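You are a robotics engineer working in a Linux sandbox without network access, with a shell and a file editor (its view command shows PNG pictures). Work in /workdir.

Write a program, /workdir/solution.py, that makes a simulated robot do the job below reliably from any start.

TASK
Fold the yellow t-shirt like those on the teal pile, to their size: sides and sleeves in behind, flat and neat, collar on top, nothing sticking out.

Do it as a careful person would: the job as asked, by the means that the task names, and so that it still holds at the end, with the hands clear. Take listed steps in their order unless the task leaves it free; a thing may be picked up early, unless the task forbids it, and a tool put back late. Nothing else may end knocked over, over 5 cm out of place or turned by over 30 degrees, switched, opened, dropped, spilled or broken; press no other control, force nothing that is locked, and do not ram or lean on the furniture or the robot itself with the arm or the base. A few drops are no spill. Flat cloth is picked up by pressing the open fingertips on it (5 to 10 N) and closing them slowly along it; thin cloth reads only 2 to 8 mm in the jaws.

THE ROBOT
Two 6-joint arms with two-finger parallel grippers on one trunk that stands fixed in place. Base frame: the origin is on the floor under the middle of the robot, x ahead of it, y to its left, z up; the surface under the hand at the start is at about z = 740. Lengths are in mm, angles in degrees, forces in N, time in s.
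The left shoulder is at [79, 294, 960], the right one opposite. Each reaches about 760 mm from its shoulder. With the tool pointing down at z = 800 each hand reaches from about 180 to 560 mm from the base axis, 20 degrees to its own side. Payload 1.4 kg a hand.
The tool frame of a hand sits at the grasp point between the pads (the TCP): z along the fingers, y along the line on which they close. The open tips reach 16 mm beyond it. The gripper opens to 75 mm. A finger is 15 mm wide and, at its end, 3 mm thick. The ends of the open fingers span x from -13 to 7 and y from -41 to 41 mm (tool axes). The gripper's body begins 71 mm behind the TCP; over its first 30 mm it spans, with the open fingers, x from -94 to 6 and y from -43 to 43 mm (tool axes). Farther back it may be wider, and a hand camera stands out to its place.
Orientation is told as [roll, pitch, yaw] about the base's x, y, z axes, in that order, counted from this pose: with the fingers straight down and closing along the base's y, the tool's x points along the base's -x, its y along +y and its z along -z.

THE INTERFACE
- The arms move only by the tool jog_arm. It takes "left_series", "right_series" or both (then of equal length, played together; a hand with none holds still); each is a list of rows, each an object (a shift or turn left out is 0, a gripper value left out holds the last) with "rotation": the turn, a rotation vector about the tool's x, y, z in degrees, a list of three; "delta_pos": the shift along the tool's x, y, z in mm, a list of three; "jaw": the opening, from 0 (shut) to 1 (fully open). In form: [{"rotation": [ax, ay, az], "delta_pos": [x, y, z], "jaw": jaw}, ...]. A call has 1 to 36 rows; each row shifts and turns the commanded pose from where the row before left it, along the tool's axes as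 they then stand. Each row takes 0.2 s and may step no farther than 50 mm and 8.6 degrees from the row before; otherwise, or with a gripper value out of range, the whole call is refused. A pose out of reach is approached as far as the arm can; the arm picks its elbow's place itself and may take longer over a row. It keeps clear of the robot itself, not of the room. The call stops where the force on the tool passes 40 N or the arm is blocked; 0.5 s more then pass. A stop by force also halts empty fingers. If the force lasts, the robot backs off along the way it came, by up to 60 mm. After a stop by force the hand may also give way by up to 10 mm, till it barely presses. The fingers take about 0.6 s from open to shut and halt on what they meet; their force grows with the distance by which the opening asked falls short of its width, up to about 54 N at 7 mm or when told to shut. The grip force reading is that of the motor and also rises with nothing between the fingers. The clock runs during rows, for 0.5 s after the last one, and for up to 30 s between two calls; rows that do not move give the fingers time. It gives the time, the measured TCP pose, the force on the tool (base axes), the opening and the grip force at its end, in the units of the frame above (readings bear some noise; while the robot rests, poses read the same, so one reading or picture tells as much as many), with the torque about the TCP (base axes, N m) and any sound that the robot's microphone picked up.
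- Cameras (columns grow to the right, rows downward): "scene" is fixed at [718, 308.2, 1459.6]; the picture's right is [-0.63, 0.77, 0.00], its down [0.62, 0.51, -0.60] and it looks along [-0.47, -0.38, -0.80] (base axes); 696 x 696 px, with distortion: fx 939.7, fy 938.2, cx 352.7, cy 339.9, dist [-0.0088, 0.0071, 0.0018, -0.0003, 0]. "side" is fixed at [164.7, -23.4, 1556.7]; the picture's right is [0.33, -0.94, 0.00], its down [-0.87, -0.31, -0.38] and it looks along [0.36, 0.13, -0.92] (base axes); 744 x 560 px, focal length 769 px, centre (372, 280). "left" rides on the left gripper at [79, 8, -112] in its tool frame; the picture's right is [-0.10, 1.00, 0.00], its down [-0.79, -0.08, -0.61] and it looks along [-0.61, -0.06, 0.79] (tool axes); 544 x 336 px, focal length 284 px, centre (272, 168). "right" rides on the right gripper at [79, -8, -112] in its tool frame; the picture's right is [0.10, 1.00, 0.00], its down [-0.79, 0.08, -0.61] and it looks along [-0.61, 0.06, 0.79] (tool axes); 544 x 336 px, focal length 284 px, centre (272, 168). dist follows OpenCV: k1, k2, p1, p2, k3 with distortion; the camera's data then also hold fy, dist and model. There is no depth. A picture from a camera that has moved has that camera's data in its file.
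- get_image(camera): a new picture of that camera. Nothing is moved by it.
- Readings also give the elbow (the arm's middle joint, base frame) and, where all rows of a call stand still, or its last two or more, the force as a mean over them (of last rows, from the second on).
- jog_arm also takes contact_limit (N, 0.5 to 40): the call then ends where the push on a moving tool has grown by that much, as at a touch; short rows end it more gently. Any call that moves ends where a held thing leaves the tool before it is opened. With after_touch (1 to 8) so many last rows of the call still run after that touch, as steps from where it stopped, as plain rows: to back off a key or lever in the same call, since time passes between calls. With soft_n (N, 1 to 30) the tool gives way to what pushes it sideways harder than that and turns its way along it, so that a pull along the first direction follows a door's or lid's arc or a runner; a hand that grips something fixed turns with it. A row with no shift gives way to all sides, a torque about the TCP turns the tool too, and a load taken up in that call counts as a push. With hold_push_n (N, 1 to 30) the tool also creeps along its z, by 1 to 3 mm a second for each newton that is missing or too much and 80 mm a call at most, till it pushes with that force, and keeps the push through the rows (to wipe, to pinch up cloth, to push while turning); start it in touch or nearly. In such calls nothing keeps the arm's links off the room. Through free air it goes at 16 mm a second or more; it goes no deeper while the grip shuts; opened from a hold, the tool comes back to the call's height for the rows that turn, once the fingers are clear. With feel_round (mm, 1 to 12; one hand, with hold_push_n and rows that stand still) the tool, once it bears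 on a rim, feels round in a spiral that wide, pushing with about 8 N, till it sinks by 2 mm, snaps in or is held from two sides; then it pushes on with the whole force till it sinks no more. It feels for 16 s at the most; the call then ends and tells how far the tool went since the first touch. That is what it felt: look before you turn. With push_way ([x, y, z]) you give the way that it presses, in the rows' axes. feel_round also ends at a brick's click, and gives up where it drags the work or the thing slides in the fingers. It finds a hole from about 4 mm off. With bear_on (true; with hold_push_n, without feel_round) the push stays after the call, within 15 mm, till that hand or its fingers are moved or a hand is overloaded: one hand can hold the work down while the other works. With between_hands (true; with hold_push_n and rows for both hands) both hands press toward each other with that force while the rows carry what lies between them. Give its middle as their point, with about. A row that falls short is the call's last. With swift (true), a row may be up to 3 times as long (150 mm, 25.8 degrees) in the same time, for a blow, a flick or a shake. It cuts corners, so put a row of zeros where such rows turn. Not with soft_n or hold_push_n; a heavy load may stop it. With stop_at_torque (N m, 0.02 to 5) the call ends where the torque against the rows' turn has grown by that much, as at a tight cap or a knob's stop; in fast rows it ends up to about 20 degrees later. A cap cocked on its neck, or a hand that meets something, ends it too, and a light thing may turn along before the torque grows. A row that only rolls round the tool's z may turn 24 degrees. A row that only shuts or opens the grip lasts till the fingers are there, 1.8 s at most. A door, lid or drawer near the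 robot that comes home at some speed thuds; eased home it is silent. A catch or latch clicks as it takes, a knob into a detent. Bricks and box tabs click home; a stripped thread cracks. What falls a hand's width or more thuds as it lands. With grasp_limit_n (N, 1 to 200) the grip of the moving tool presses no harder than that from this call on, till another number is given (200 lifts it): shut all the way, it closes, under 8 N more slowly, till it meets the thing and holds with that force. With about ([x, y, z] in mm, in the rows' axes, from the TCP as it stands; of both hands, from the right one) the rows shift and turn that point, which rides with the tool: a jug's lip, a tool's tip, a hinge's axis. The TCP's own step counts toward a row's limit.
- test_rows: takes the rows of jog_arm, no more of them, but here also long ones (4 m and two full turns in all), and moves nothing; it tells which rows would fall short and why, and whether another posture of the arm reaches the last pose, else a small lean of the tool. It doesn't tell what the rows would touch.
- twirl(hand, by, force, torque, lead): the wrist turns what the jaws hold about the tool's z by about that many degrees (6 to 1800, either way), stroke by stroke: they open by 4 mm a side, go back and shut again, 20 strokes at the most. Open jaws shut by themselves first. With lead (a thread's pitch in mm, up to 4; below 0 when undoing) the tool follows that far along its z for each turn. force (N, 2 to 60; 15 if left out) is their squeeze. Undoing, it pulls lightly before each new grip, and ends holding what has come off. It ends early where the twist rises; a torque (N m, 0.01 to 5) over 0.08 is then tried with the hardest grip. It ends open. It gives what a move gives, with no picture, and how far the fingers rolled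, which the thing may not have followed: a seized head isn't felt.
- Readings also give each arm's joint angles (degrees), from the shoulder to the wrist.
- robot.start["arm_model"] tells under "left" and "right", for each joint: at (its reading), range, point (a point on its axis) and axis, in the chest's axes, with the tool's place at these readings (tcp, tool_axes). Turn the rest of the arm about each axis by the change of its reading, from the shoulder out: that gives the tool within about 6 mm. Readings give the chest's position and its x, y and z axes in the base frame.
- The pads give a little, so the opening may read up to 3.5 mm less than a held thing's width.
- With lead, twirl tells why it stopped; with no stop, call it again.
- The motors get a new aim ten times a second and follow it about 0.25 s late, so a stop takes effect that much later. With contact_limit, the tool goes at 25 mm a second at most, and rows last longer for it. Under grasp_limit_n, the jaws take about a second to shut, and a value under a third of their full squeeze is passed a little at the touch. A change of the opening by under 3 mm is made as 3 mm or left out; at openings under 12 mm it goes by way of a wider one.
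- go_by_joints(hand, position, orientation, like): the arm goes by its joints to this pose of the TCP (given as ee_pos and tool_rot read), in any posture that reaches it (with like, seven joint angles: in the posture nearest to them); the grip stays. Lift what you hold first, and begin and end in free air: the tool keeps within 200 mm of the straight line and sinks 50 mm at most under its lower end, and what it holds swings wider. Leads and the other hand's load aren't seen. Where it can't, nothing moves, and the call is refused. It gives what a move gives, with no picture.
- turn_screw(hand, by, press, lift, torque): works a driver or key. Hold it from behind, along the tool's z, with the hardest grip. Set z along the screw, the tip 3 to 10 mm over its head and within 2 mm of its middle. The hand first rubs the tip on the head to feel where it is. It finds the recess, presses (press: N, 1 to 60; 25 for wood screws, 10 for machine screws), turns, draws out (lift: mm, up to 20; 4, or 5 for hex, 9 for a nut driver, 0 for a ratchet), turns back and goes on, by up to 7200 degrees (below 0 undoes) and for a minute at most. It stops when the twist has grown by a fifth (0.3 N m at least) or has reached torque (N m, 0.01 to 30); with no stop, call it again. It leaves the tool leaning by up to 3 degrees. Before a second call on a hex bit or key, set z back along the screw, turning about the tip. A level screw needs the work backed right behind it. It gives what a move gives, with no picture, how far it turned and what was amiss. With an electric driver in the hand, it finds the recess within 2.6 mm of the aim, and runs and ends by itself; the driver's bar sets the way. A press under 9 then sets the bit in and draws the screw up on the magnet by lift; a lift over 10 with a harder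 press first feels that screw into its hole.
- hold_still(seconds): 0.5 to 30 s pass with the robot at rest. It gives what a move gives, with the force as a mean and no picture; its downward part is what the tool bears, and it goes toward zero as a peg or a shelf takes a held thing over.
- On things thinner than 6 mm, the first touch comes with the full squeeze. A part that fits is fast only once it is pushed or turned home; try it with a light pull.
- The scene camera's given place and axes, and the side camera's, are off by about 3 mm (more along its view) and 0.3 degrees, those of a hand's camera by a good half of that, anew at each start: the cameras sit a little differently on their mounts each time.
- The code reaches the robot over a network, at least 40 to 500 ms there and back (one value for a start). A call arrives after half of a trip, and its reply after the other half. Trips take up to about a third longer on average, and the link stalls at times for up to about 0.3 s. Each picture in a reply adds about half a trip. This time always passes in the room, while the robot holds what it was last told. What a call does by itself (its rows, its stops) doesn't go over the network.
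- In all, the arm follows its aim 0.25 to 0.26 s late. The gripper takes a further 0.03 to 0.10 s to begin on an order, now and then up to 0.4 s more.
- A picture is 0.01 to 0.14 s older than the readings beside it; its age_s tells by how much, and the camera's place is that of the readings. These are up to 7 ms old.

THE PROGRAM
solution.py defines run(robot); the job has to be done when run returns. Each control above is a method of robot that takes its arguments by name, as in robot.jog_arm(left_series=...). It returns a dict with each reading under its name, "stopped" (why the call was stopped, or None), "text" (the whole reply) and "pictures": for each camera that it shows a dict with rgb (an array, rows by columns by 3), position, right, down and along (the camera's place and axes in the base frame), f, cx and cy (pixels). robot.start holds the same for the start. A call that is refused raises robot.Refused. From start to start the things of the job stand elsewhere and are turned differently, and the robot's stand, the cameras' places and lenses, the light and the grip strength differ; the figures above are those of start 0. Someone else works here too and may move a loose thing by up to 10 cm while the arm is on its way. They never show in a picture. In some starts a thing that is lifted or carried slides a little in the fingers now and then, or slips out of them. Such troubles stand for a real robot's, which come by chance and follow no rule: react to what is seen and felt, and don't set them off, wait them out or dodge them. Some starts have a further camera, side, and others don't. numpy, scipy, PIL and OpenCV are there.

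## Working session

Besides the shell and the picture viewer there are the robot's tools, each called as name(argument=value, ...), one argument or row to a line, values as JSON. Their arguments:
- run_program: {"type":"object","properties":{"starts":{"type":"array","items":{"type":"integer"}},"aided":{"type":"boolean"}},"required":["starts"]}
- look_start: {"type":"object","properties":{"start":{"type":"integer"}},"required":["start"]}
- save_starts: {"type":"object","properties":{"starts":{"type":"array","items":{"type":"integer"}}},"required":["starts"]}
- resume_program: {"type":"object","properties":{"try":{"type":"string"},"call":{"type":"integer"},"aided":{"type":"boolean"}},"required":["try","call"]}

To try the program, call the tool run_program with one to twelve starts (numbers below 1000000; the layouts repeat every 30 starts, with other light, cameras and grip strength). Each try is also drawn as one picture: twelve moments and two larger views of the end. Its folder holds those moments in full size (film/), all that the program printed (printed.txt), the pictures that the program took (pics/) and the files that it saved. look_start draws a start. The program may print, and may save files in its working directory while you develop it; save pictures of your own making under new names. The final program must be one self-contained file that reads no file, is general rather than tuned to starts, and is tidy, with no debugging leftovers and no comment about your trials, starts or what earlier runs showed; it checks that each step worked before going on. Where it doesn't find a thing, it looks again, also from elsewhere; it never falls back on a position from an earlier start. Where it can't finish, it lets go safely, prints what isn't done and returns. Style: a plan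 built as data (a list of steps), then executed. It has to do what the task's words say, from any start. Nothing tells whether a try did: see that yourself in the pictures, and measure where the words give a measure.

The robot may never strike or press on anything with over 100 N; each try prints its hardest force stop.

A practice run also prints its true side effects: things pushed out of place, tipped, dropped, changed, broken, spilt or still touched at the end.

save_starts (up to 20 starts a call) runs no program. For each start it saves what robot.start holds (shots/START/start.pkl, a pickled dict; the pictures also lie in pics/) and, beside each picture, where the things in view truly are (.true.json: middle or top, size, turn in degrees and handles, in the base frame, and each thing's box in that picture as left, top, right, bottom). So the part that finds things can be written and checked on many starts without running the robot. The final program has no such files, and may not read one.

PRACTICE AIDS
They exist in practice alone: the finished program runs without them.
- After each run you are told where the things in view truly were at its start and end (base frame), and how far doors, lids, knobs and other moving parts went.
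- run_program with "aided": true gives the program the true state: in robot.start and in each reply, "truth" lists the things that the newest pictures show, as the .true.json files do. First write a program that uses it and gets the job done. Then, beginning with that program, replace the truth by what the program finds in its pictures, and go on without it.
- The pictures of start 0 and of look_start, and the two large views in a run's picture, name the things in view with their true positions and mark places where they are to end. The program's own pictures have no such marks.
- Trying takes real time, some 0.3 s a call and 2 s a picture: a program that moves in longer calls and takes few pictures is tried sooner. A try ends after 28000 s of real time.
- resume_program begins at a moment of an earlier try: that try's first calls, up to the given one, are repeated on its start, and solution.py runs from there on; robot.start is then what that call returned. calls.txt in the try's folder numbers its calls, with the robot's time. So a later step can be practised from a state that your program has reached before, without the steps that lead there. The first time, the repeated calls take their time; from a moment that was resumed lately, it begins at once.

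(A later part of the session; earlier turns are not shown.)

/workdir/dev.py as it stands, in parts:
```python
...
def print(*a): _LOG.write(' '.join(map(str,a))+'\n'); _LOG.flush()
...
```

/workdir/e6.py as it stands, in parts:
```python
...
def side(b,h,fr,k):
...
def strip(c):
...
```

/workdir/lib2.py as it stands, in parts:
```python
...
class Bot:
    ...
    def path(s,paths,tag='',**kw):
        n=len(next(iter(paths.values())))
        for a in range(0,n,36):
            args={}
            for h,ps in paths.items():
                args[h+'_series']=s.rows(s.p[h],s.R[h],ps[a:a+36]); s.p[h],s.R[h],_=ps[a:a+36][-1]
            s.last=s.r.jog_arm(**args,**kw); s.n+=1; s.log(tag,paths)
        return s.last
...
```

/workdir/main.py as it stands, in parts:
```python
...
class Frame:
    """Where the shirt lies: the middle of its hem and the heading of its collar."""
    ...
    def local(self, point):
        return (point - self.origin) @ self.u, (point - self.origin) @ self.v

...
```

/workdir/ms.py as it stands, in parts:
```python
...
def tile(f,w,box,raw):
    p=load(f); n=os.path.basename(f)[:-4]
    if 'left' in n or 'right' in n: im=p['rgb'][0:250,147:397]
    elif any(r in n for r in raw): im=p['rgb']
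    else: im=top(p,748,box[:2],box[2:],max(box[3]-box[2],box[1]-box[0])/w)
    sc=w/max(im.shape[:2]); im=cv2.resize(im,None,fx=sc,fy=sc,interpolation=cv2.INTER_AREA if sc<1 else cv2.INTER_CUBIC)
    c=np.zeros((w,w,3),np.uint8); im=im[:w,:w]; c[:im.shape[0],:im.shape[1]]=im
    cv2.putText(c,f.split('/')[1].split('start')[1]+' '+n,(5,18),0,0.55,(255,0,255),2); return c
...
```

run_program(
  starts=[4,5,8,11,13,14,15,17,18,20,21,39],
  aided=true,
)

```text
start 4: the program ran to its end; ended at 155 s after 102 calls; force stops 0; side effects: none; picture: runs/020_start4/film.png
truly, at the start (base frame, mm): yellow t-shirt middle [465.0, 48.0, 742.0], its own corners (two of the hem, then the upper outer ends) [[239.0, -68.0, 742.0], [286.0, 229.0, 742.0], [601.0, 260.0, 743.0], [528.0, -195.0, 743.0]], the middle of its top edge [643.0, 20.0, 742.0], 100% lying open; folded teal t-shirt middle [443.0, -389.0, 770.0], turned -97.0 degrees; folded teal t-shirt middle [448.0, -384.0, 750.0], turned -99.0 degrees; glazed lid middle [414.0, 545.0, 758.0], turned 0.0 degrees
truly, at the end (base frame, mm): yellow t-shirt middle [361.0, 14.0, 754.0], its own corners (two of the hem, then the upper outer ends) [[272.0, -25.0, 749.0], [281.0, 44.0, 749.0], [377.0, 19.0, 745.0], [360.0, -5.0, 751.0]], the middle of its top edge [279.0, 32.0, 749.0], 27% lying open; glazed lid middle [414.0, 545.0, 758.0], turned 0.0 degrees; folded teal t-shirt middle [443.0, -389.0, 770.0], turned -97.0 degrees; folded teal t-shirt middle [448.0, -384.0, 750.0], turned -99.0 degrees; short divider middle [414.0, 725.0, 770.0], turned 0.0 degrees; divider rack middle [414.0, 725.0, 753.0], turned -90.0 degrees; short divider middle [414.0, 757.0, 770.0], turned 0.0 degrees

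start 5: the program ran to its end; ended at 104 s after 79 calls; force stops 0; side effects: none; picture: runs/020_start5/film.png
truly, at the start (base frame, mm): yellow t-shirt middle [453.0, -45.0, 742.0], its own corners (two of the hem, then the upper outer ends) [[255.0, -205.0, 742.0], [241.0, 96.0, 742.0], [543.0, 190.0, 743.0], [565.0, -270.0, 743.0]], the middle of its top edge [633.0, -36.0, 742.0], 100% lying open; folded teal t-shirt middle [414.0, -486.0, 770.0], turned -65.0 degrees; folded teal t-shirt middle [416.0, -476.0, 750.0], turned -68.0 degrees
truly, at the end (base frame, mm): yellow t-shirt middle [364.0, -8.0, 753.0], its own corners (two of the hem, then the upper outer ends) [[288.0, -46.0, 751.0], [278.0, 21.0, 750.0], [337.0, 48.0, 750.0], [375.0, -42.0, 757.0]], the middle of its top edge [267.0, 3.0, 748.0], 29% lying open; folded teal t-shirt middle [414.0, -486.0, 770.0], turned -65.0 degrees; folded teal t-shirt middle [416.0, -476.0, 750.0], turned -68.0 degrees; glazed lid middle [414.0, 445.0, 758.0], turned 0.0 degrees

start 8: the program ran to its end; ended at 133 s after 91 calls; force stops 0; side effects: none; picture: runs/020_start8/film.png
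truly, at the start (base frame, mm): yellow t-shirt middle [436.0, 58.0, 742.0], its own corners (two of the hem, then the upper outer ends) [[205.0, -49.0, 742.0], [264.0, 246.0, 742.0], [580.0, 264.0, 743.0], [490.0, -188.0, 743.0]], the middle of its top edge [612.0, 23.0, 742.0], 100% lying open; folded teal t-shirt middle [315.0, -343.0, 770.0], turned -113.0 degrees; folded teal t-shirt middle [318.0, -341.0, 750.0], turned -115.0 degrees
truly, at the end (base frame, mm): yellow t-shirt middle [356.0, 5.0, 753.0], its own corners (two of the hem, then the upper outer ends) [[272.0, -19.0, 750.0], [284.0, 56.0, 755.0], [340.0, 12.0, 745.0], [357.0, -14.0, 765.0]], the middle of its top edge [257.0, -2.0, 743.0], 29% lying open; folded teal t-shirt middle [315.0, -343.0, 770.0], turned -113.0 degrees; glazed lid middle [364.0, 545.0, 758.0], turned 0.0 degrees; folded teal t-shirt middle [318.0, -341.0, 750.0], turned -115.0 degrees

start 11: the program ran to its end; ended at 151 s after 103 calls; force stops 0; side effects: none; picture: runs/020_start11/film.png
truly, at the start (base frame, mm): yellow t-shirt middle [452.0, -12.0, 742.0], its own corners (two of the hem, then the upper outer ends) [[291.0, -209.0, 742.0], [216.0, 83.0, 742.0], [492.0, 236.0, 743.0], [607.0, -210.0, 743.0]], the middle of its top edge [626.0, 33.0, 742.0], 100% lying open; folded teal t-shirt middle [364.0, -448.0, 770.0], turned -86.0 degrees; folded teal t-shirt middle [370.0, -442.0, 750.0], turned -89.0 degrees; glazed lid middle [364.0, 495.0, 758.0], turned 0.0 degrees
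truly, at the end (base frame, mm): yellow t-shirt middle [358.0, -2.0, 753.0], its own corners (two of the hem, then the upper outer ends) [[277.0, -24.0, 756.0], [292.0, 38.0, 747.0], [330.0, 81.0, 756.0], [392.0, -47.0, 749.0]], the middle of its top edge [255.0, 7.0, 742.0], 30% lying open; folded teal t-shirt middle [364.0, -448.0, 770.0], turned -86.0 degrees; glazed lid middle [364.0, 495.0, 758.0], turned 0.0 degrees; folded teal t-shirt middle [370.0, -442.0, 750.0], turned -89.0 degrees; short divider middle [364.0, 675.0, 770.0], turned 0.0 degrees; divider rack middle [364.0, 675.0, 753.0], turned -90.0 degrees; short divider middle [364.0, 707.0, 770.0], turned 0.0 degrees

start 13: the program ran to its end; ended at 135 s after 79 calls; force stops 0; side effects: none; picture: runs/020_start13/film.png
truly, at the start (base frame, mm): yellow t-shirt middle [494.0, 53.0, 742.0], its own corners (two of the hem, then the upper outer ends) [[296.0, -106.0, 742.0], [282.0, 194.0, 742.0], [584.0, 288.0, 743.0], [605.0, -172.0, 743.0]], the middle of its top edge [674.0, 62.0, 742.0], 100% lying open; folded teal t-shirt middle [360.0, -417.0, 770.0], turned -93.0 degrees; folded teal t-shirt middle [365.0, -412.0, 750.0], turned -95.0 degrees
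truly, at the end (base frame, mm): yellow t-shirt middle [360.0, 4.0, 753.0], its own corners (two of the hem, then the upper outer ends) [[267.0, -26.0, 757.0], [276.0, 56.0, 752.0], [320.0, 35.0, 745.0], [361.0, -36.0, 749.0]], the middle of its top edge [271.0, 5.0, 747.0], 29% lying open; folded teal t-shirt middle [360.0, -417.0, 770.0], turned -93.0 degrees; folded teal t-shirt middle [365.0, -412.0, 750.0], turned -95.0 degrees; glazed lid middle [414.0, 545.0, 758.0], turned 0.0 degrees; short divider middle [414.0, 725.0, 770.0], turned 0.0 degrees; divider rack middle [414.0, 725.0, 753.0], turned -90.0 degrees; short divider middle [414.0, 757.0, 770.0], turned 0.0 degrees

start 14: the program ran to its end; ended at 141 s after 87 calls; force stops 0; side effects: none; picture: runs/020_start14/film.png
truly, at the start (base frame, mm): yellow t-shirt middle [430.0, 53.0, 742.0], its own corners (two of the hem, then the upper outer ends) [[211.0, -78.0, 742.0], [240.0, 222.0, 742.0], [552.0, 272.0, 743.0], [508.0, -186.0, 743.0]], the middle of its top edge [609.0, 35.0, 742.0], 100% lying open; folded teal t-shirt middle [324.0, -381.0, 770.0], turned -103.0 degrees; folded teal t-shirt middle [328.0, -377.0, 750.0], turned -105.0 degrees
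truly, at the end (base frame, mm): yellow t-shirt middle [364.0, 11.0, 752.0], its own corners (two of the hem, then the upper outer ends) [[272.0, -15.0, 753.0], [284.0, 44.0, 751.0], [333.0, 65.0, 753.0], [363.0, 1.0, 745.0]], the middle of its top edge [274.0, 10.0, 751.0], 31% lying open; folded teal t-shirt middle [324.0, -381.0, 770.0], turned -103.0 degrees; folded teal t-shirt middle [328.0, -377.0, 750.0], turned -105.0 degrees

start 15: the program ran to its end; ended at 117 s after 79 calls; force stops 0; side effects: none; picture: runs/020_start15/film.png
truly, at the start (base frame, mm): yellow t-shirt middle [457.0, 123.0, 742.0], its own corners (two of the hem, then the upper outer ends) [[230.0, 7.0, 742.0], [278.0, 305.0, 742.0], [593.0, 335.0, 743.0], [520.0, -120.0, 743.0]], the middle of its top edge [634.0, 95.0, 742.0], 100% lying open; folded teal t-shirt middle [413.0, -344.0, 770.0], turned -94.0 degrees; folded teal t-shirt middle [419.0, -339.0, 750.0], turned -97.0 degrees; glazed lid middle [414.0, 595.0, 758.0], turned 0.0 degrees
truly, at the end (base frame, mm): yellow t-shirt middle [354.0, 1.0, 753.0], its own corners (two of the hem, then the upper outer ends) [[276.0, -30.0, 750.0], [282.0, 41.0, 753.0], [312.0, 36.0, 747.0], [336.0, 6.0, 745.0]], the middle of its top edge [269.0, -5.0, 747.0], 28% lying open; folded teal t-shirt middle [413.0, -344.0, 770.0], turned -94.0 degrees; folded teal t-shirt middle [419.0, -339.0, 750.0], turned -97.0 degrees

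start 17: the program ran to its end; ended at 175 s after 141 calls; force stops 0; side effects: none; picture: runs/020_start17/film.png
truly, at the start (base frame, mm): yellow t-shirt middle [505.0, 2.0, 742.0], its own corners (two of the hem, then the upper outer ends) [[335.0, -188.0, 742.0], [273.0, 107.0, 742.0], [556.0, 248.0, 743.0], [651.0, -202.0, 743.0]], the middle of its top edge [681.0, 39.0, 742.0], 100% lying open; folded teal t-shirt middle [395.0, -397.0, 770.0], turned -92.0 degrees; folded teal t-shirt middle [401.0, -393.0, 750.0], turned -95.0 degrees
truly, at the end (base frame, mm): yellow t-shirt middle [474.0, 13.0, 747.0], its own corners (two of the hem, then the upper outer ends) [[275.0, -27.0, 752.0], [277.0, 56.0, 758.0], [564.0, -38.0, 765.0], [553.0, 79.0, 750.0]], the middle of its top edge [654.0, 10.0, 742.0], 51% lying open; folded teal t-shirt middle [395.0, -397.0, 770.0], turned -92.0 degrees; glazed lid middle [414.0, 495.0, 758.0], turned 0.0 degrees; folded teal t-shirt middle [401.0, -393.0, 750.0], turned -95.0 degrees; short divider middle [414.0, 675.0, 770.0], turned 0.0 degrees; divider rack middle [414.0, 675.0, 753.0], turned -90.0 degrees; short divider middle [414.0, 707.0, 770.0], turned 0.0 degrees

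start 18: the program ran to its end; ended at 158 s after 115 calls; force stops 0; side effects: none; picture: runs/020_start18/film.png
truly, at the start (base frame, mm): yellow t-shirt middle [466.0, -55.0, 742.0], its own corners (two of the hem, then the upper outer ends) [[280.0, -229.0, 742.0], [244.0, 70.0, 742.0], [539.0, 185.0, 743.0], [593.0, -272.0, 743.0]], the middle of its top edge [645.0, -34.0, 742.0], 100% lying open; folded teal t-shirt middle [428.0, -516.0, 770.0], turned -89.0 degrees; folded teal t-shirt middle [434.0, -511.0, 750.0], turned -92.0 degrees
truly, at the end (base frame, mm): yellow t-shirt middle [358.0, -3.0, 753.0], its own corners (two of the hem, then the upper outer ends) [[279.0, -40.0, 750.0], [289.0, 35.0, 753.0], [330.0, 11.0, 755.0], [370.0, -59.0, 749.0]], the middle of its top edge [253.0, 25.0, 744.0], 31% lying open; folded teal t-shirt middle [428.0, -516.0, 770.0], turned -89.0 degrees; glazed lid middle [414.0, 445.0, 758.0], turned 0.0 degrees; folded teal t-shirt middle [434.0, -511.0, 750.0], turned -92.0 degrees

start 20: the program ran to its end; ended at 131 s after 79 calls; force stops 0; side effects: none; picture: runs/020_start20/film.png
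truly, at the start (base frame, mm): yellow t-shirt middle [419.0, -42.0, 742.0], its own corners (two of the hem, then the upper outer ends) [[192.0, -156.0, 742.0], [242.0, 141.0, 742.0], [557.0, 168.0, 743.0], [480.0, -286.0, 743.0]], the middle of its top edge [596.0, -72.0, 742.0], 100% lying open; folded teal t-shirt middle [307.0, -435.0, 770.0], turned -91.0 degrees; folded teal t-shirt middle [313.0, -430.0, 750.0], turned -93.0 degrees
truly, at the end (base frame, mm): yellow t-shirt middle [365.0, -1.0, 753.0], its own corners (two of the hem, then the upper outer ends) [[285.0, -44.0, 755.0], [285.0, 44.0, 751.0], [330.0, 26.0, 747.0], [348.0, -41.0, 749.0]], the middle of its top edge [270.0, -1.0, 744.0], 30% lying open; folded teal t-shirt middle [307.0, -435.0, 770.0], turned -91.0 degrees; folded teal t-shirt middle [313.0, -430.0, 750.0], turned -93.0 degrees; glazed lid middle [364.0, 445.0, 758.0], turned 0.0 degrees; divider rack middle [364.0, 625.0, 753.0], turned -90.0 degrees

start 21: the program ran to its end; ended at 150 s after 92 calls; force stops 0; side effects: none; picture: runs/020_start21/film.png
truly, at the start (base frame, mm): yellow t-shirt middle [463.0, -10.0, 742.0], its own corners (two of the hem, then the upper outer ends) [[296.0, -202.0, 742.0], [229.0, 91.0, 742.0], [510.0, 237.0, 743.0], [612.0, -212.0, 743.0]], the middle of its top edge [638.0, 30.0, 742.0], 100% lying open; folded teal t-shirt middle [433.0, -443.0, 770.0], turned -102.0 degrees; folded teal t-shirt middle [437.0, -440.0, 750.0], turned -105.0 degrees
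truly, at the end (base frame, mm): yellow t-shirt middle [366.0, 3.0, 753.0], its own corners (two of the hem, then the upper outer ends) [[276.0, -31.0, 757.0], [280.0, 51.0, 750.0], [337.0, 30.0, 748.0], [349.0, -35.0, 753.0]], the middle of its top edge [269.0, -5.0, 747.0], 29% lying open; folded teal t-shirt middle [433.0, -443.0, 770.0], turned -102.0 degrees; glazed lid middle [414.0, 495.0, 758.0], turned 0.0 degrees; folded teal t-shirt middle [437.0, -440.0, 750.0], turned -105.0 degrees; short divider middle [414.0, 675.0, 770.0], turned 0.0 degrees; divider rack middle [414.0, 675.0, 753.0], turned -90.0 degrees; short divider middle [414.0, 707.0, 770.0], turned 0.0 degrees

start 39: the program ran to its end; ended at 125 s after 79 calls; force stops 0; side effects: none; picture: runs/020_start39/film.png
truly, at the start (base frame, mm): yellow t-shirt middle [395.0, 121.0, 742.0], its own corners (two of the hem, then the upper outer ends) [[187.0, -26.0, 742.0], [193.0, 275.0, 742.0], [500.0, 349.0, 743.0], [492.0, -111.0, 743.0]], the middle of its top edge [575.0, 118.0, 742.0], 100% lying open; folded teal t-shirt middle [312.0, -290.0, 770.0], turned -84.0 degrees; folded teal t-shirt middle [318.0, -282.0, 750.0], turned -87.0 degrees; glazed lid middle [364.0, 645.0, 758.0], turned 0.0 degrees
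truly, at the end (base frame, mm): yellow t-shirt middle [369.0, 10.0, 753.0], its own corners (two of the hem, then the upper outer ends) [[290.0, -37.0, 750.0], [287.0, 51.0, 753.0], [366.0, 21.0, 744.0], [387.0, -13.0, 749.0]], the middle of its top edge [273.0, 9.0, 744.0], 27% lying open; folded teal t-shirt middle [312.0, -290.0, 770.0], turned -84.0 degrees; glazed lid middle [364.0, 645.0, 758.0], turned 0.0 degrees; folded teal t-shirt middle [318.0, -282.0, 750.0], turned -87.0 degrees; short divider middle [364.0, 825.0, 770.0], turned 0.0 degrees; divider rack middle [364.0, 825.0, 753.0], turned -90.0 degrees; short divider middle [364.0, 857.0, 770.0], turned 0.0 degrees
```

```bash
cd /workdir; python3 sm.py 020 2 | sed 's/<\[[0-9]*\] HELD[^>]*>//g' | cut -c1-400; cat > fin.py <<'E'
import sys,glob,re,numpy as np,cv2
from ms import tile
# last fixed picture of every run
rs=sorted(glob.glob('runs/'+sys.argv[1]+'*'),key=lambda r:int(re.search(r'start(\d+)',r)[1])); w=int(sys.argv[2]) if len(sys.argv)>2 else 300
T=[tile(sorted(glob.glob(r+'/pics/*side.png'))[-1],w,(215,505,-145,145),()) for r in rs]
while len(T)%6: T.append(T[0]*0)
cv2.imwrite('view/z.png',np.vstack([np.hstack(T[i:i+6]) for i in range(0,len(T),6)])[:,:,::-1])
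E
python3 fin.py 020
```

```text
4 None :[264,77]-8.7 slid :[270,9]-0.7 P3.4/2.8 r:[268,7]0.3 P4.4/2.4 
    lr:[260,12]1.0 k0.908 L[84,80,76,87,86] R[84,84,82,81,80] [401,170] top767 P3.4/2.9 
    lrc:[448,-1]173.3 k0.892 L[86,85,89,94] R[83,85,92,87] [187,185] top784 
    lrc:[452,1]173.7 k0.900 L[86,86,90,94] R[81,86,94,89] [188,188] top778
5 None :[247,-55]2.7 slid :[270,-4]2.0 P3.4/3.4 r:[266,-16]2.7 P1.9/2.3 
    lr:[259,-10]2.7 k0.938 L[87,87,84,83,81] R[82,87,85,85,84] [394,175] top766 P3.0/3.4 
    lrc:[451,-5]181.3 k0.938 L[89,91,89,88] R[87,89,88,91] [181,200] top788 
    lrc:[452,-9]180.3 k0.924 L[88,93,94,88] R[85,89,92,92] [192,191] top781
8 None :[237,99]-11.3 slid :[271,20]-1.7 P3.2/3.2 r:[264,15]-1.3 slid r:[264,0]-0.3 P2.4/2.8 
    lr:[260,12]-1.7 k0.910 L[82,85,85,81,79] R[81,86,84,81,81] [172,389] top771 P3.6/2.8 
    lrc:[443,11]182.0 k0.922 L[88,87,87,80] R[86,88,88,83] [176,198] top784 
    lrc:[444,13]183.3 k0.936 L[88,87,90,79] R[85,89,91,85] [181,199] top778
11 None :[255,-62]14.3 slid :[270,3]0.7 P3.0/3.0 r:[270,-5]2.3 P2.3/2.8 
    lr:[263,3]2.7 k0.945 L[85,85,83,82,80] R[83,86,85,84,84] [399,174] top768 P3.2/2.1 
    lrc:[443,-9]174.7 k0.958 L[87,92,94,85] R[89,88,90,91] [185,205] top781 
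    lrc:[444,-13]173.0 k0.954 L[87,93,93,84] R[90,89,90,89] [205,186] top773
13 None :[295,48]2.7 slid :[270,9]-0.3 P2.9/3.4 r:[266,4]-0.7 P3.1/2.9 
    lr:[259,13]-1.0 k0.928 L[87,85,83,83,82] R[84,85,83,83,83] [390,173] top769 P3.4/3.1 
    lrc:[451,10]180.3 k0.937 L[88,91,94,84] R[90,90,92,90] [193,187] top792 
    lrc:[454,9]180.3 k0.933 L[86,91,95,83] R[91,90,92,90] [193,189] top782
14 None :[230,74]-5.7 slid :[273,14]-0.7 P3.6/2.9 r:[269,11]-0.7 slid r:[265,-5]0.0 P3.6/2.9 
    lr:[259,11]-1.0 k0.956 L[84,86,91,89,87] R[84,88,88,87,88] [179,391] top766 P3.2/3.6 
    lrc:[454,7]177.3 k0.897 L[91,94,100,93] R[94,100,102,83] [202,188] top786 
    lrc:[457,9]178.7 k0.874 L[90,94,98,98] R[94,103,109,100] [193,208] top772
15 None :[260,155]-9.0 slid :[270,5]0.7 P2.9/3.4 r:[268,-2]1.7 P2.8/2.7 
    lr:[261,3]1.7 k0.914 L[81,83,82,82,81] R[83,83,81,80,78] [169,395] top770 P3.9/4.1 
    lrc:[451,5]181.3 k0.928 L[89,90,93,84] R[87,89,90,91] [185,196] top789 
    lrc:[452,5]181.7 k0.923 L[88,89,93,89] R[86,89,91,92] [189,195] top778
17 None :[303,-40]12.0 slid :[268,8]-0.3 P3.7/2.5 r:[263,6]-0.7 P2.1/2.8 
    lr:[257,14]-1.7 k0.877 L[86,83,80,79,77] R[85,83,77,70,64] [390,172] top773 <fold the collar end over: the shirt is not where it was seen> 
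    lr:[261,14]-1.0 k0.868 L[86,85,81,78,75] R[86,84,79,72,62] [174,385] top771 <fold the collar end over: the shirt is not where it was seen> 
    lr:[264,12]-0.3 k0.861 L[87,85,80,79,76] R[85,85,79,72,55] [174,382] top771 <fold the collar end over: the shirt is not where it was seen> 
    lr:[267,12]0.0 k0.860 L[87,85,81,78,78] R[86,84,78,71,52] [174,384] top770 <fold the collar end over: the shirt is not where it was seen> 
    lr:[268,12]0.0 k0.866 L[86,84,80,77,76] R[86,84,79,73,56] [174,386] top771 <Not done: fold the collar end over; pat the packet flat>
18 None :[263,-80]6.7 slid :[268,15]-1.0 P3.5/4.2 r:[264,9]0.0 slid r:[263,-2]-1.3 P3.3/3.1 
    lr:[258,5]-1.3 k0.916 L[84,83,80,85,85] R[84,84,83,79,77] [393,169] top770 P3.3/2.6 
    lrc:[443,-17]171.7 k0.918 L[87,89,94,95] R[87,88,91,97] [206,194] top785 
    lrc:[442,-17]169.3 k0.908 L[88,89,96,77] R[85,87,92,97] [207,200] top774
20 None :[219,-8]-9.3 slid :[272,-3]1.7 P3.4/3.4 r:[269,-9]2.3 P3.1/2.7 
    lr:[264,-1]2.0 k0.958 L[88,88,87,87,86] R[86,88,85,85,85] [177,391] top766 P3.4/3.4 
    lrc:[458,4]181.3 k0.887 L[95,95,95,94] R[92,93,97,100] [196,189] top788 
    lrc:[456,4]180.3 k0.902 L[94,94,95,98] R[91,93,96,99] [195,198] top783
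21 None :[264,-56]12.3 slid :[272,5]0.0 P3.0/3.4 r:[270,-1]0.7 P3.4/2.7 
    lr:[264,0]3.0 k0.971 L[92,86,82,89,91] R[87,90,89,90,81] [183,400] top765 P3.7/3.8 
    lrc:[453,7]182.0 k0.951 L[89,90,93,91] R[88,90,91,92] [195,186] top780 
    lrc:[456,5]181.3 k0.954 L[88,88,93,91] R[86,89,92,91] [187,197] top775
39 None :[187,124]-1.3 slid :[276,10]-1.0 P3.3/2.6 r:[272,6]-1.0 P3.0/2.6 
    lr:[267,10]-1.0 k0.932 L[90,85,83,83,82] R[86,87,83,82,81] [177,391] top768 P3.6/2.6 
    lrc:[454,9]179.7 k0.928 L[92,90,93,88] R[85,92,91,90] [185,195] top782 
    lrc:[454,10]181.0 k0.934 L[91,89,91,86] R[86,90,90,90] [183,198] top774
```

View /workdir/view/z.png

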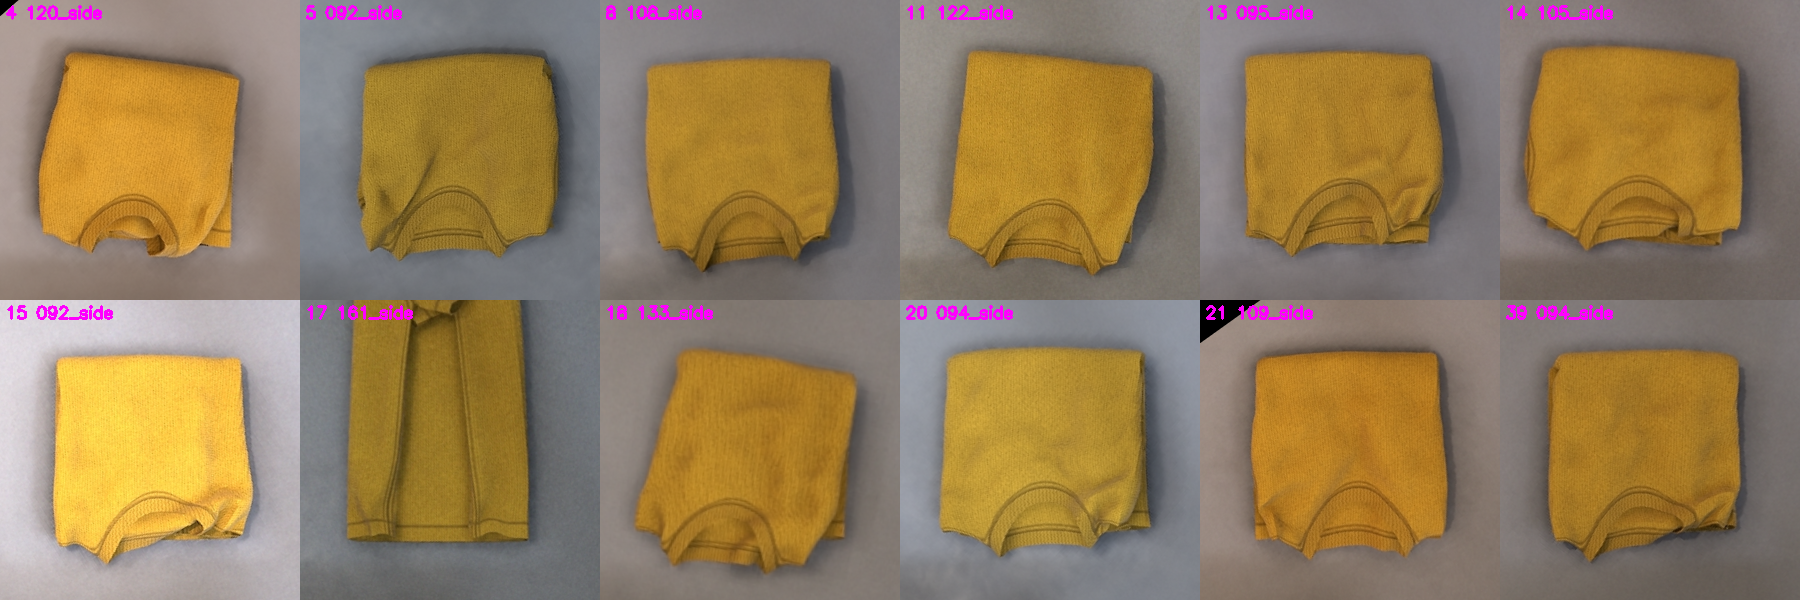

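```bash
cd /workdir && cat > held.py <<'E'
import sys,glob,re,os,numpy as np,cv2
from ms import tile
# side pictures at each hold, and the look after it
rows=[]
for st in sys.argv[2:]:
    r=f'runs/{sys.argv[1]}_start{st}'
    fs=sorted(glob.glob(r+'/pics/*.png'))[4:]; names=[os.path.basename(f)[4:-4] for f in fs]; num=[int(os.path.basename(f)[:3]) for f in fs]
    L=[l for l in open(r+'/log.txt')]
    sides=[f for f in fs if 'side' in f]; k=-1; out=[]; want=False
    for i,l in enumerate(L):
        if 'TRUTH' in l:
            k+=1
            if i+1<len(L) and 'HELD' in L[i+1]: out.append(sides[k]); want=True
            elif want: out.append(sides[k]); want=False
    T=[tile(f,300,(220,700,-240,240),()) for f in out[:6]]
    rows.append(np.hstack(T+[T[0]*0]*(6-len(T))))
cv2.imwrite('view/z.png',np.vstack(rows)[:,:,::-1])
E
python3 held.py 020 17 15 39 13 20
```

```text
(no output)
```

View /workdir/view/z.png

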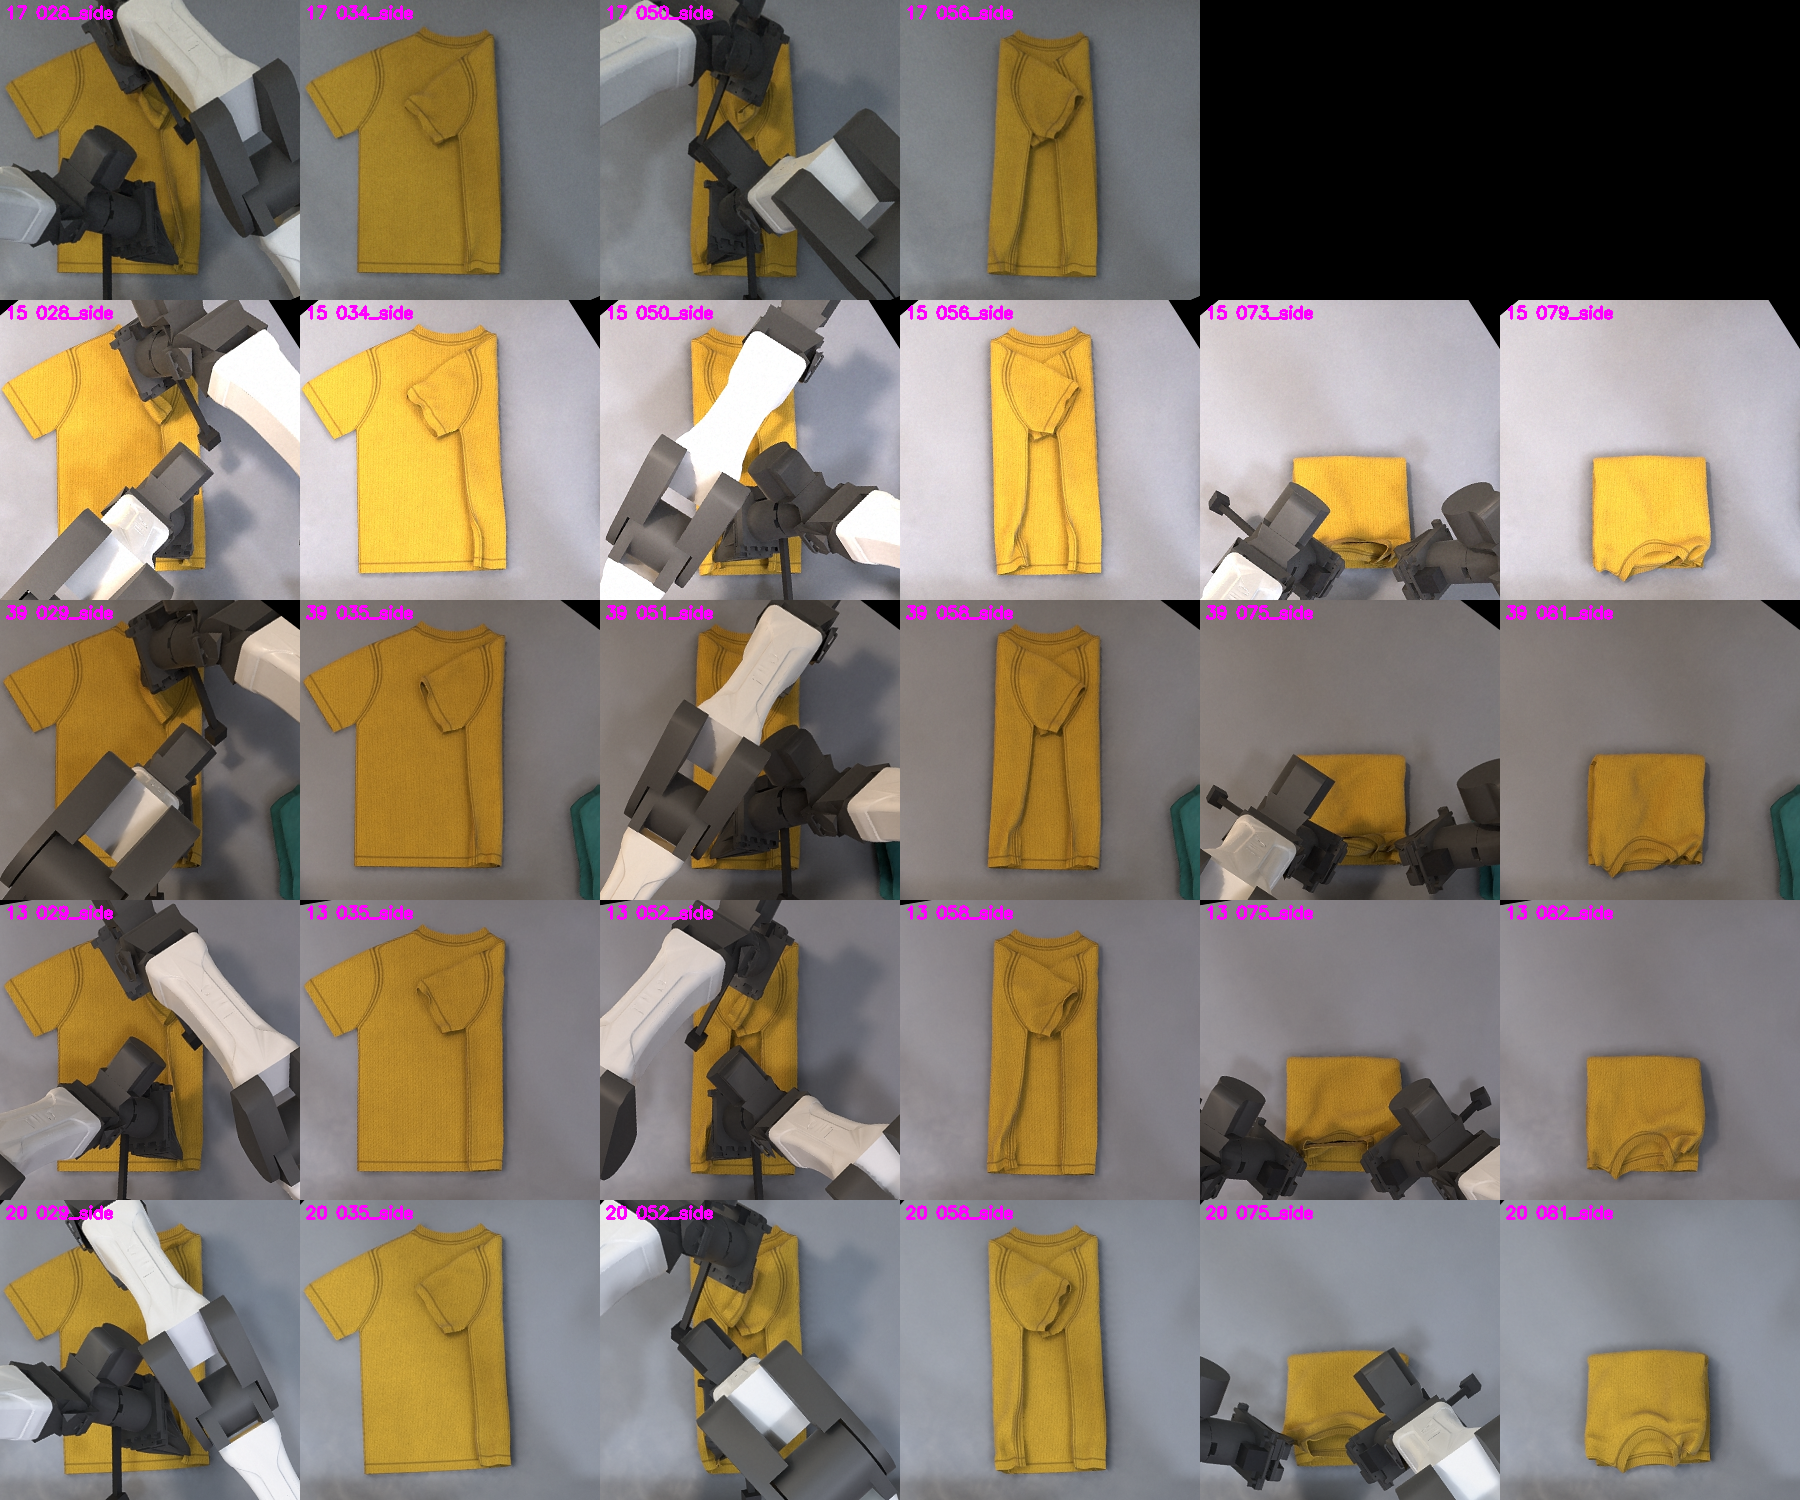

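```bash
cd /workdir && cat > an.py <<'E'
import sys,glob,re,json,numpy as np
from main import Frame
def nums(s): return [float(x) for x in re.findall(r'-?\d+\.?\d*',s)]
for r in sorted(sum([glob.glob('runs/'+a+'*') for a in sys.argv[1:]],[]),key=lambda r:(r[:8],int(re.search(r'start(\d+)',r)[1]))):
    out=[]; off={}; neck=None; tip={}; prev=None
    for l in open(r+'/log.txt'):
        if 'TRUTH' in l: v=nums(l.split('TRUTH')[1]); tn=np.array(v[-3:]); cs=np.array(v[4:16]).reshape(4,3)
        m=re.search(r'LOOK \((.*?)\) (\[.*?\]) (\S+) seen (\S+) like (\S+) L (\[.*?\]) R (\[.*?\])',l)
        if m:
            st=''.join(x.strip(" '")[:1] for x in m[1].split(',')); f=Frame(json.loads(m[2]),float(m[3])); L,R=json.loads(m[6]),json.loads(m[7]); s,t=f.local(tn)
            if st=='' : bias=t
            if st=='r' and prev=='': out.append(f"r: R{R[0]} {R[3]+t-bias:.0f} dneck{np.round(tn[:2]-neck[:2])}")
            if st=='lr' and prev=='r': out.append(f"lr: L{L[4]-t+bias:.0f} R{R[4]+t-bias:.0f} dneck{np.round(tn[:2]-neck[:2])}")
            prev=st; neck=tn
        m=re.search(r'OFFSET (\w)\w+ \d+ (\[.*?\]) tip (\[.*?\])',l)
        if m: off[m[1]]=np.array(json.loads(m[2]))
        m=re.search(r'pinch:\d+ (\w) cmd=.*? tip=(\[.*?\])',l)
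        if m: tip[m[1]]=np.array(json.loads(m[2]))
        if l.startswith('PINCHED'):
            if prev=='lr': out.append('pinch '+' '.join(f"{h}{np.round(tip[h][:2]+off[h]-neck[:2]-[0,-bias])}" for h in 'lr'))
            else: out.append('o'+''.join(f"{h}{off[h]}" for h in 'lr'))
    print(r[5:],' '.join(out).replace('.]',']').replace('. ',' ').replace('  ',' ').replace('[ ','['))
E
python3 an.py 019 020
```

```text
019_start0 ol[3 5]r[-5 -6] r: R83 86 dneck[-4 -10] ol[3 3]r[7 -19] lr: L77 R91 dneck[-4 8] pinch l[-19 47] r[-28 -61]
019_start1 ol[3 24]r[-6 3] r: R65 80 dneck[-12 -12] ol[-10  4]r[-2 -7] lr: L94 R81 dneck[-3 7] pinch l[-40 76] r[-34 -53]
019_start2 ol[21 12]r[-1 4] r: R67 78 dneck[-11 -16] ol[-5 3]r[-2 1] lr: L92 R78 dneck[-4 5] pinch l[-26 72] r[-35 -54]
019_start3 ol[1 1]r[4 4] r: R85 74 dneck[-5 -14] ol[9 3]r[-4 4] lr: L82 R72 dneck[-4 9] pinch l[-33 55] r[-21 -37]
019_start6 ol[4 1]r[7 -5] r: R86 74 dneck[-5 -11] ol[5 -1]r[5 -2] lr: L84 R76 dneck[-5 10] pinch l[-20 63] r[-21 -46]
019_start7 ol[4 14]r[4 2] r: R87 73 dneck[-3 -9] ol[-5 8]r[1 6] lr: L89 R72 dneck[-6 9] pinch l[-21 59] r[-19 -42]
019_start9 ol[0 1]r[-3 -9] r: R82 86 dneck[-3 -10] ol[8 2]r[5 -15] lr: L84 R100 dneck[-4 11] pinch l[-30 60] r[-24 -77]
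019_start16 ol[-6 4]r[5 5] r: R84 71 dneck[-9 -16] ol[6 7]r[2 4] lr: L80 R76 dneck[-4 5] pinch l[-32 49] r[-24 -44]
019_start19 ol[-4 -1]r[2 -2] r: R89 69 dneck[-6 -12] ol[-1 2]r[-3 0] lr: L86 R71 dneck[-4 6] pinch l[-33 56] r[-24 -37]
019_start22 ol[6 16]r[-5 -2] r: R86 79 dneck[-7 -15] ol[0 5]r[10 -19] lr: L89 R81 dneck[-4 5] pinch l[-30 67] r[-33 -57]
019_start26 ol[8 17]r[9 -3] r: R86 76 dneck[-5 -12] ol[1 2]r[9 -7] lr: L80 R80 dneck[-5 18] pinch l[-26 57] r[-20 -48]
019_start29 ol[3 -1]r[9 -4] r: R86 77 dneck[-3 -8] ol[7 4]r[10 -7] lr: L86 R80 dneck[-3 5] pinch l[-28 63] r[-33 -56]
020_start4 ol[1 2]r[6 -9] r: R87 69 dneck[-3 -8] ol[3 7]r[-1 4] lr: L95 R71 dneck[-6 13] pinch l[-51 67] r[-21 -41]
020_start5 ol[9 17]r[-7 -6] r: R81 88 dneck[-5 -7] ol[-1 4]r[8 -22] lr: L74 R91 dneck[-7 13] pinch l[-20 46] r[-32 -76]
020_start8 ol[-1 2]r[-1 -3] r: R79 75 dneck[-7 -9] ol[8 5]r[7 -8] lr: L80 R80 dneck[-3 8] pinch l[-24 51] r[-19 -52]
020_start11 ol[8 18]r[9 0] r: R84 72 dneck[-5 -10] ol[1 5]r[-3 10] lr: L92 R72 dneck[-4 11] pinch l[-8 79] r[-30 -48]
020_start13 ol[7 14]r[4 7] r: R86 81 dneck[-4 -13] ol[4 9]r[5 0] lr: L82 R83 dneck[-6 12] pinch l[-19 57] r[-26 -56]
020_start14 ol[9 23]r[2 -1] r: R84 78 dneck[-3 -8] ol[2 3]r[8 -7] lr: L96 R79 dneck[-5 5] pinch l[-26 74] r[-24 -52]
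020_start15 ol[6 2]r[5 -5] r: R87 72 dneck[-3 -10] ol[6 4]r[11 -9] lr: L86 R73 dneck[-4 10] pinch l[-22 64] r[-8 -45]
020_start17 ol[-8 -11]r[0 -1] r: R84 68 dneck[-5 -11] ol[14 4]r[0 -3] lr: L77 R64 dneck[-4 8]
020_start18 ol[4 6]r[5 -2] r: R88 72 dneck[-4 -7] ol[6 2]r[-7 10] lr: L90 R72 dneck[-4 7] pinch l[-27 64] r[-31 -44]
020_start20 ol[8 8]r[-5 -1] r: R86 79 dneck[-3 -7] ol[3 5]r[7 -16] lr: L89 R82 dneck[-4 8] pinch l[-27 66] r[-15 -54]
020_start21 ol[4 11]r[-2 -8] r: R87 74 dneck[-5 -11] ol[3 1]r[7 -12] lr: L106 R66 dneck[-5 11] pinch l[-21 79] r[-24 -45]
020_start39 ol[-1 1]r[-5 -5] r: R88 82 dneck[-3 -8] ol[4 1]r[3 -11] lr: L81 R82 dneck[-4 9] pinch l[-28 51] r[-27 -56]
```

```bash
cd /workdir && grep -A16 "LOOK ('left', 'right')" runs/020_start17/log.txt | head -36 | cut -c1-170; ls runs/020_start17/pics | grep png | sed -n 22,36p | tr '\n' ' '; python3 - <<'E'
import cv2,numpy as np,glob
fs=[f for f in sorted(glob.glob('/workdir/runs/020_start17/pics/*.png')) if int(f.split('/')[-1][:3])>57 and ('left' in f or 'right' in f)][:6]
print(fs)
a=[cv2.imread(f) for f in fs]
cv2.imwrite('/workdir/view/z.png',np.vstack([np.hstack(a[:3]),np.hstack(a[3:6])]))
E
```

```text
[49] LOOK ('left', 'right') [257.0, 14.0] -1.7 seen 0.88 like 0.877 L [86, 83, 80, 79, 77] R [85, 83, 77, 70, 64] s 3 392 rect [390.0, 172.0]
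[50 247s t=71.6] pinch:501 l cmd=[625.0, 157.0, 865.0] tip=[622.5, 157.5, 861.0] rot=[-1.0, -31.0, -46.0] F=[11.0, -2.0, 1.0] w=43.0 g=0.1
[50 247s t=71.6] pinch:501 r cmd=[629.0, -137.0, 865.0] tip=[628.8, -139.3, 867.5] rot=[-0.0, -34.0, 43.0] F=[5.0, 0.0, 1.0] w=42.8 g=0.1
[51 248s t=73.1] set_down:478 l cmd=[625.0, 67.0, 770.0] tip=[627.0, 64.0, 775.4] rot=[0.0, -32.0, -47.0] F=[-1.0, 0.0, 1.0] w=43.0 g=0.1
[51 248s t=73.1] set_down:478 r cmd=[629.0, -47.0, 771.0] tip=[630.2, -45.7, 775.2] rot=[0.0, -34.0, 44.0] F=[1.0, 1.0, 2.0] w=42.8 g=0.0
[52] TRUTH top 773.0 c [462.0, 9.0, 747.0] [[261.0, -25.0, 752.0], [264.0, 61.0, 757.0], [548.0, -45.0, 768.0], [536.0, 75.0, 752.0]] [644.0, 2.0, 742.0]
[53] OFFSET left 26 [14.0, -24.0] tip [627.0, 64.0, 775.0]
[54] OFFSET right 26 [8.0, 3.0] tip [630.0, -46.0, 775.0]
[55 254s t=75.0] set_down:486 l cmd=[609.0, 94.0, 770.0] tip=[611.3, 91.2, 770.0] rot=[0.0, -32.0, -47.0] F=[8.0, -3.0, -1.0] w=43.0 g=0.1
[55 254s t=75.0] set_down:486 r cmd=[619.0, -51.0, 771.0] tip=[616.7, -52.4, 763.0] rot=[1.0, -33.0, 43.0] F=[8.0, 2.0, -1.0] w=42.8 g=0.0
[56 260s t=76.3] touch:248 l cmd=[609.0, 94.0, 746.0] tip=[609.7, 92.3, 748.9] rot=[0.0, -32.0, -46.0] F=[-2.0, 1.0, 1.0] w=43.0 g=0.1
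[56 260s t=76.3] touch:248 r cmd=[619.0, -51.0, 746.0] tip=[621.6, -50.7, 753.6] rot=[-0.0, -35.0, 44.0] F=[7.0, 3.0, 0.0] w=42.8 g=0.0
[57] OFFSET left 5 [13.0, -24.0] tip [610.0, 92.0, 749.0]
[58] OFFSET right 5 [11.0, 5.0] tip [622.0, -51.0, 754.0]
[59 296s t=81.2] pinch:513 l cmd=[563.0, 94.0, 701.0] tip=[596.4, 81.0, 736.4] rot=[0.0, -32.0, -46.0] F=[2.0, 0.0, 6.0] w=0.0 g=42.8
[59 296s t=81.2] pinch:513 r cmd=[574.0, -54.0, 700.0] tip=[612.0, -39.7, 745.6] rot=[0.0, -34.0, 43.0] F=[2.0, 0.0, 6.0] w=3.2 g=56.4
[60 308s t=82.8] pinch:514 l cmd=[596.0, 81.0, 735.0] tip=[599.0, 79.8, 738.9] rot=[0.0, -32.0, -47.0] F=[0.0, -0.0, 0.0] w=0.0 g=42.8
--
[74] LOOK ('left', 'right') [261.0, 14.0] -1.0 seen 0.87 like 0.868 L [86, 85, 81, 78, 75] R [86, 84, 79, 72, 62] s 5 389 rect [174.0, 385.0]
[75 382s t=99.8] pinch:501 l cmd=[624.0, 160.0, 865.0] tip=[622.3, 161.3, 868.0] rot=[-0.0, -32.0, -46.0] F=[-4.0, 1.0, -1.0] w=43.0 g=0.1
[75 382s t=99.8] pinch:501 r cmd=[619.0, -124.0, 865.0] tip=[619.6, -128.4, 865.5] rot=[0.0, -34.0, 43.0] F=[-10.0, -2.0, -2.0] w=43.2 g=0.0
[76 383s t=101.3] set_down:478 l cmd=[624.0, 70.0, 770.0] tip=[625.8, 70.1, 778.8] rot=[0.0, -33.0, -46.0] F=[6.0, -2.0, 1.0] w=43.0 g=0.0
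[76 383s t=101.3] set_down:478 r cmd=[619.0, -34.0, 771.0] tip=[618.2, -37.3, 772.3] rot=[0.0, -34.0, 44.0] F=[0.0, -0.0, 1.0] w=43.2 g=0.1
[77] TRUTH top 771.0 c [467.0, 11.0, 747.0] [[268.0, -25.0, 752.0], [270.0, 58.0, 758.0], [553.0, -42.0, 766.0], [544.0, 78.0, 750.0]] [646.0, 3.0, 742.0]
[78] OFFSET left 29 [17.0, -24.0] tip [626.0, 70.0, 779.0]
[79] OFFSET right 23 [7.0, 3.0] tip [618.0, -37.0, 772.0]
[80 389s t=103.3] set_down:486 l cmd=[605.0, 94.0, 770.0] tip=[603.0, 91.8, 767.1] rot=[0.0, -32.0, -46.0] F=[7.0, -3.0, -2.0] w=43.0 g=0.0
[80 389s t=103.3] set_down:486 r cmd=[613.0, -33.0, 771.0] tip=[610.1, -36.2, 762.8] rot=[1.0, -33.0, 44.0] F=[-1.0, -1.0, -1.0] w=43.2 g=0.0
[81 396s t=104.6] touch:248 l cmd=[605.0, 94.0, 746.0] tip=[601.2, 92.8, 747.9] rot=[-0.0, -32.0, -46.0] F=[-2.0, 1.0, -0.0] w=43.0 g=0.1
[81 396s t=104.6] touch:248 r cmd=[613.0, -33.0, 746.0] tip=[615.0, -33.9, 751.3] rot=[0.0, -34.0, 44.0] F=[3.0, 0.0, 0.0] w=43.2 g=0.0
[82] OFFSET left 5 [12.0, -24.0] tip [601.0, 93.0, 748.0]
[83] OFFSET right 5 [6.0, 2.0] tip [615.0, -34.0, 751.0]
[84 407s t=106.3] set_down:486 l cmd=[615.0, 96.0, 770.0] tip=[615.9, 93.6, 774.8] rot=[0.0, -32.0, -46.0] F=[-10.0, 3.0, 1.0] w=43.0 g=0.0
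[84 407s t=106.3] set_down:486 r cmd=[610.0, -35.0, 771.0] tip=[611.6, -36.3, 767.7] rot=[0.0, -34.0, 44.0] F=[8.0, 2.0, -1.0] w=43.2 g=0.1
[85 410s t=107.6] touch:248 l cmd=[615.0, 96.0, 746.0] tip=[615.3, 93.7, 751.0] rot=[0.0, -32.0, -46.0] F=[-3.0, 1.0, 1.0] w=43.0 g=0.1
--
044_left.png 045_right.png 050_side.png 051_scene.png 056_side.png 057_scene.png 061_side.png 062_left.png 063_right.png 066_left.png 067_right.png 073_side.png 074_left.png 078_left.png 081_left.png ['/workdir/runs/020_start17/pics/062_left.png', '/workdir/runs/020_start17/pics/063_right.png', '/workdir/runs/020_start17/pics/066_left.png', '/workdir/runs/020_start17/pics/067_right.png', '/workdir/runs/020_start17/pics/074_left.png', '/workdir/runs/020_start17/pics/078_left.png']
```

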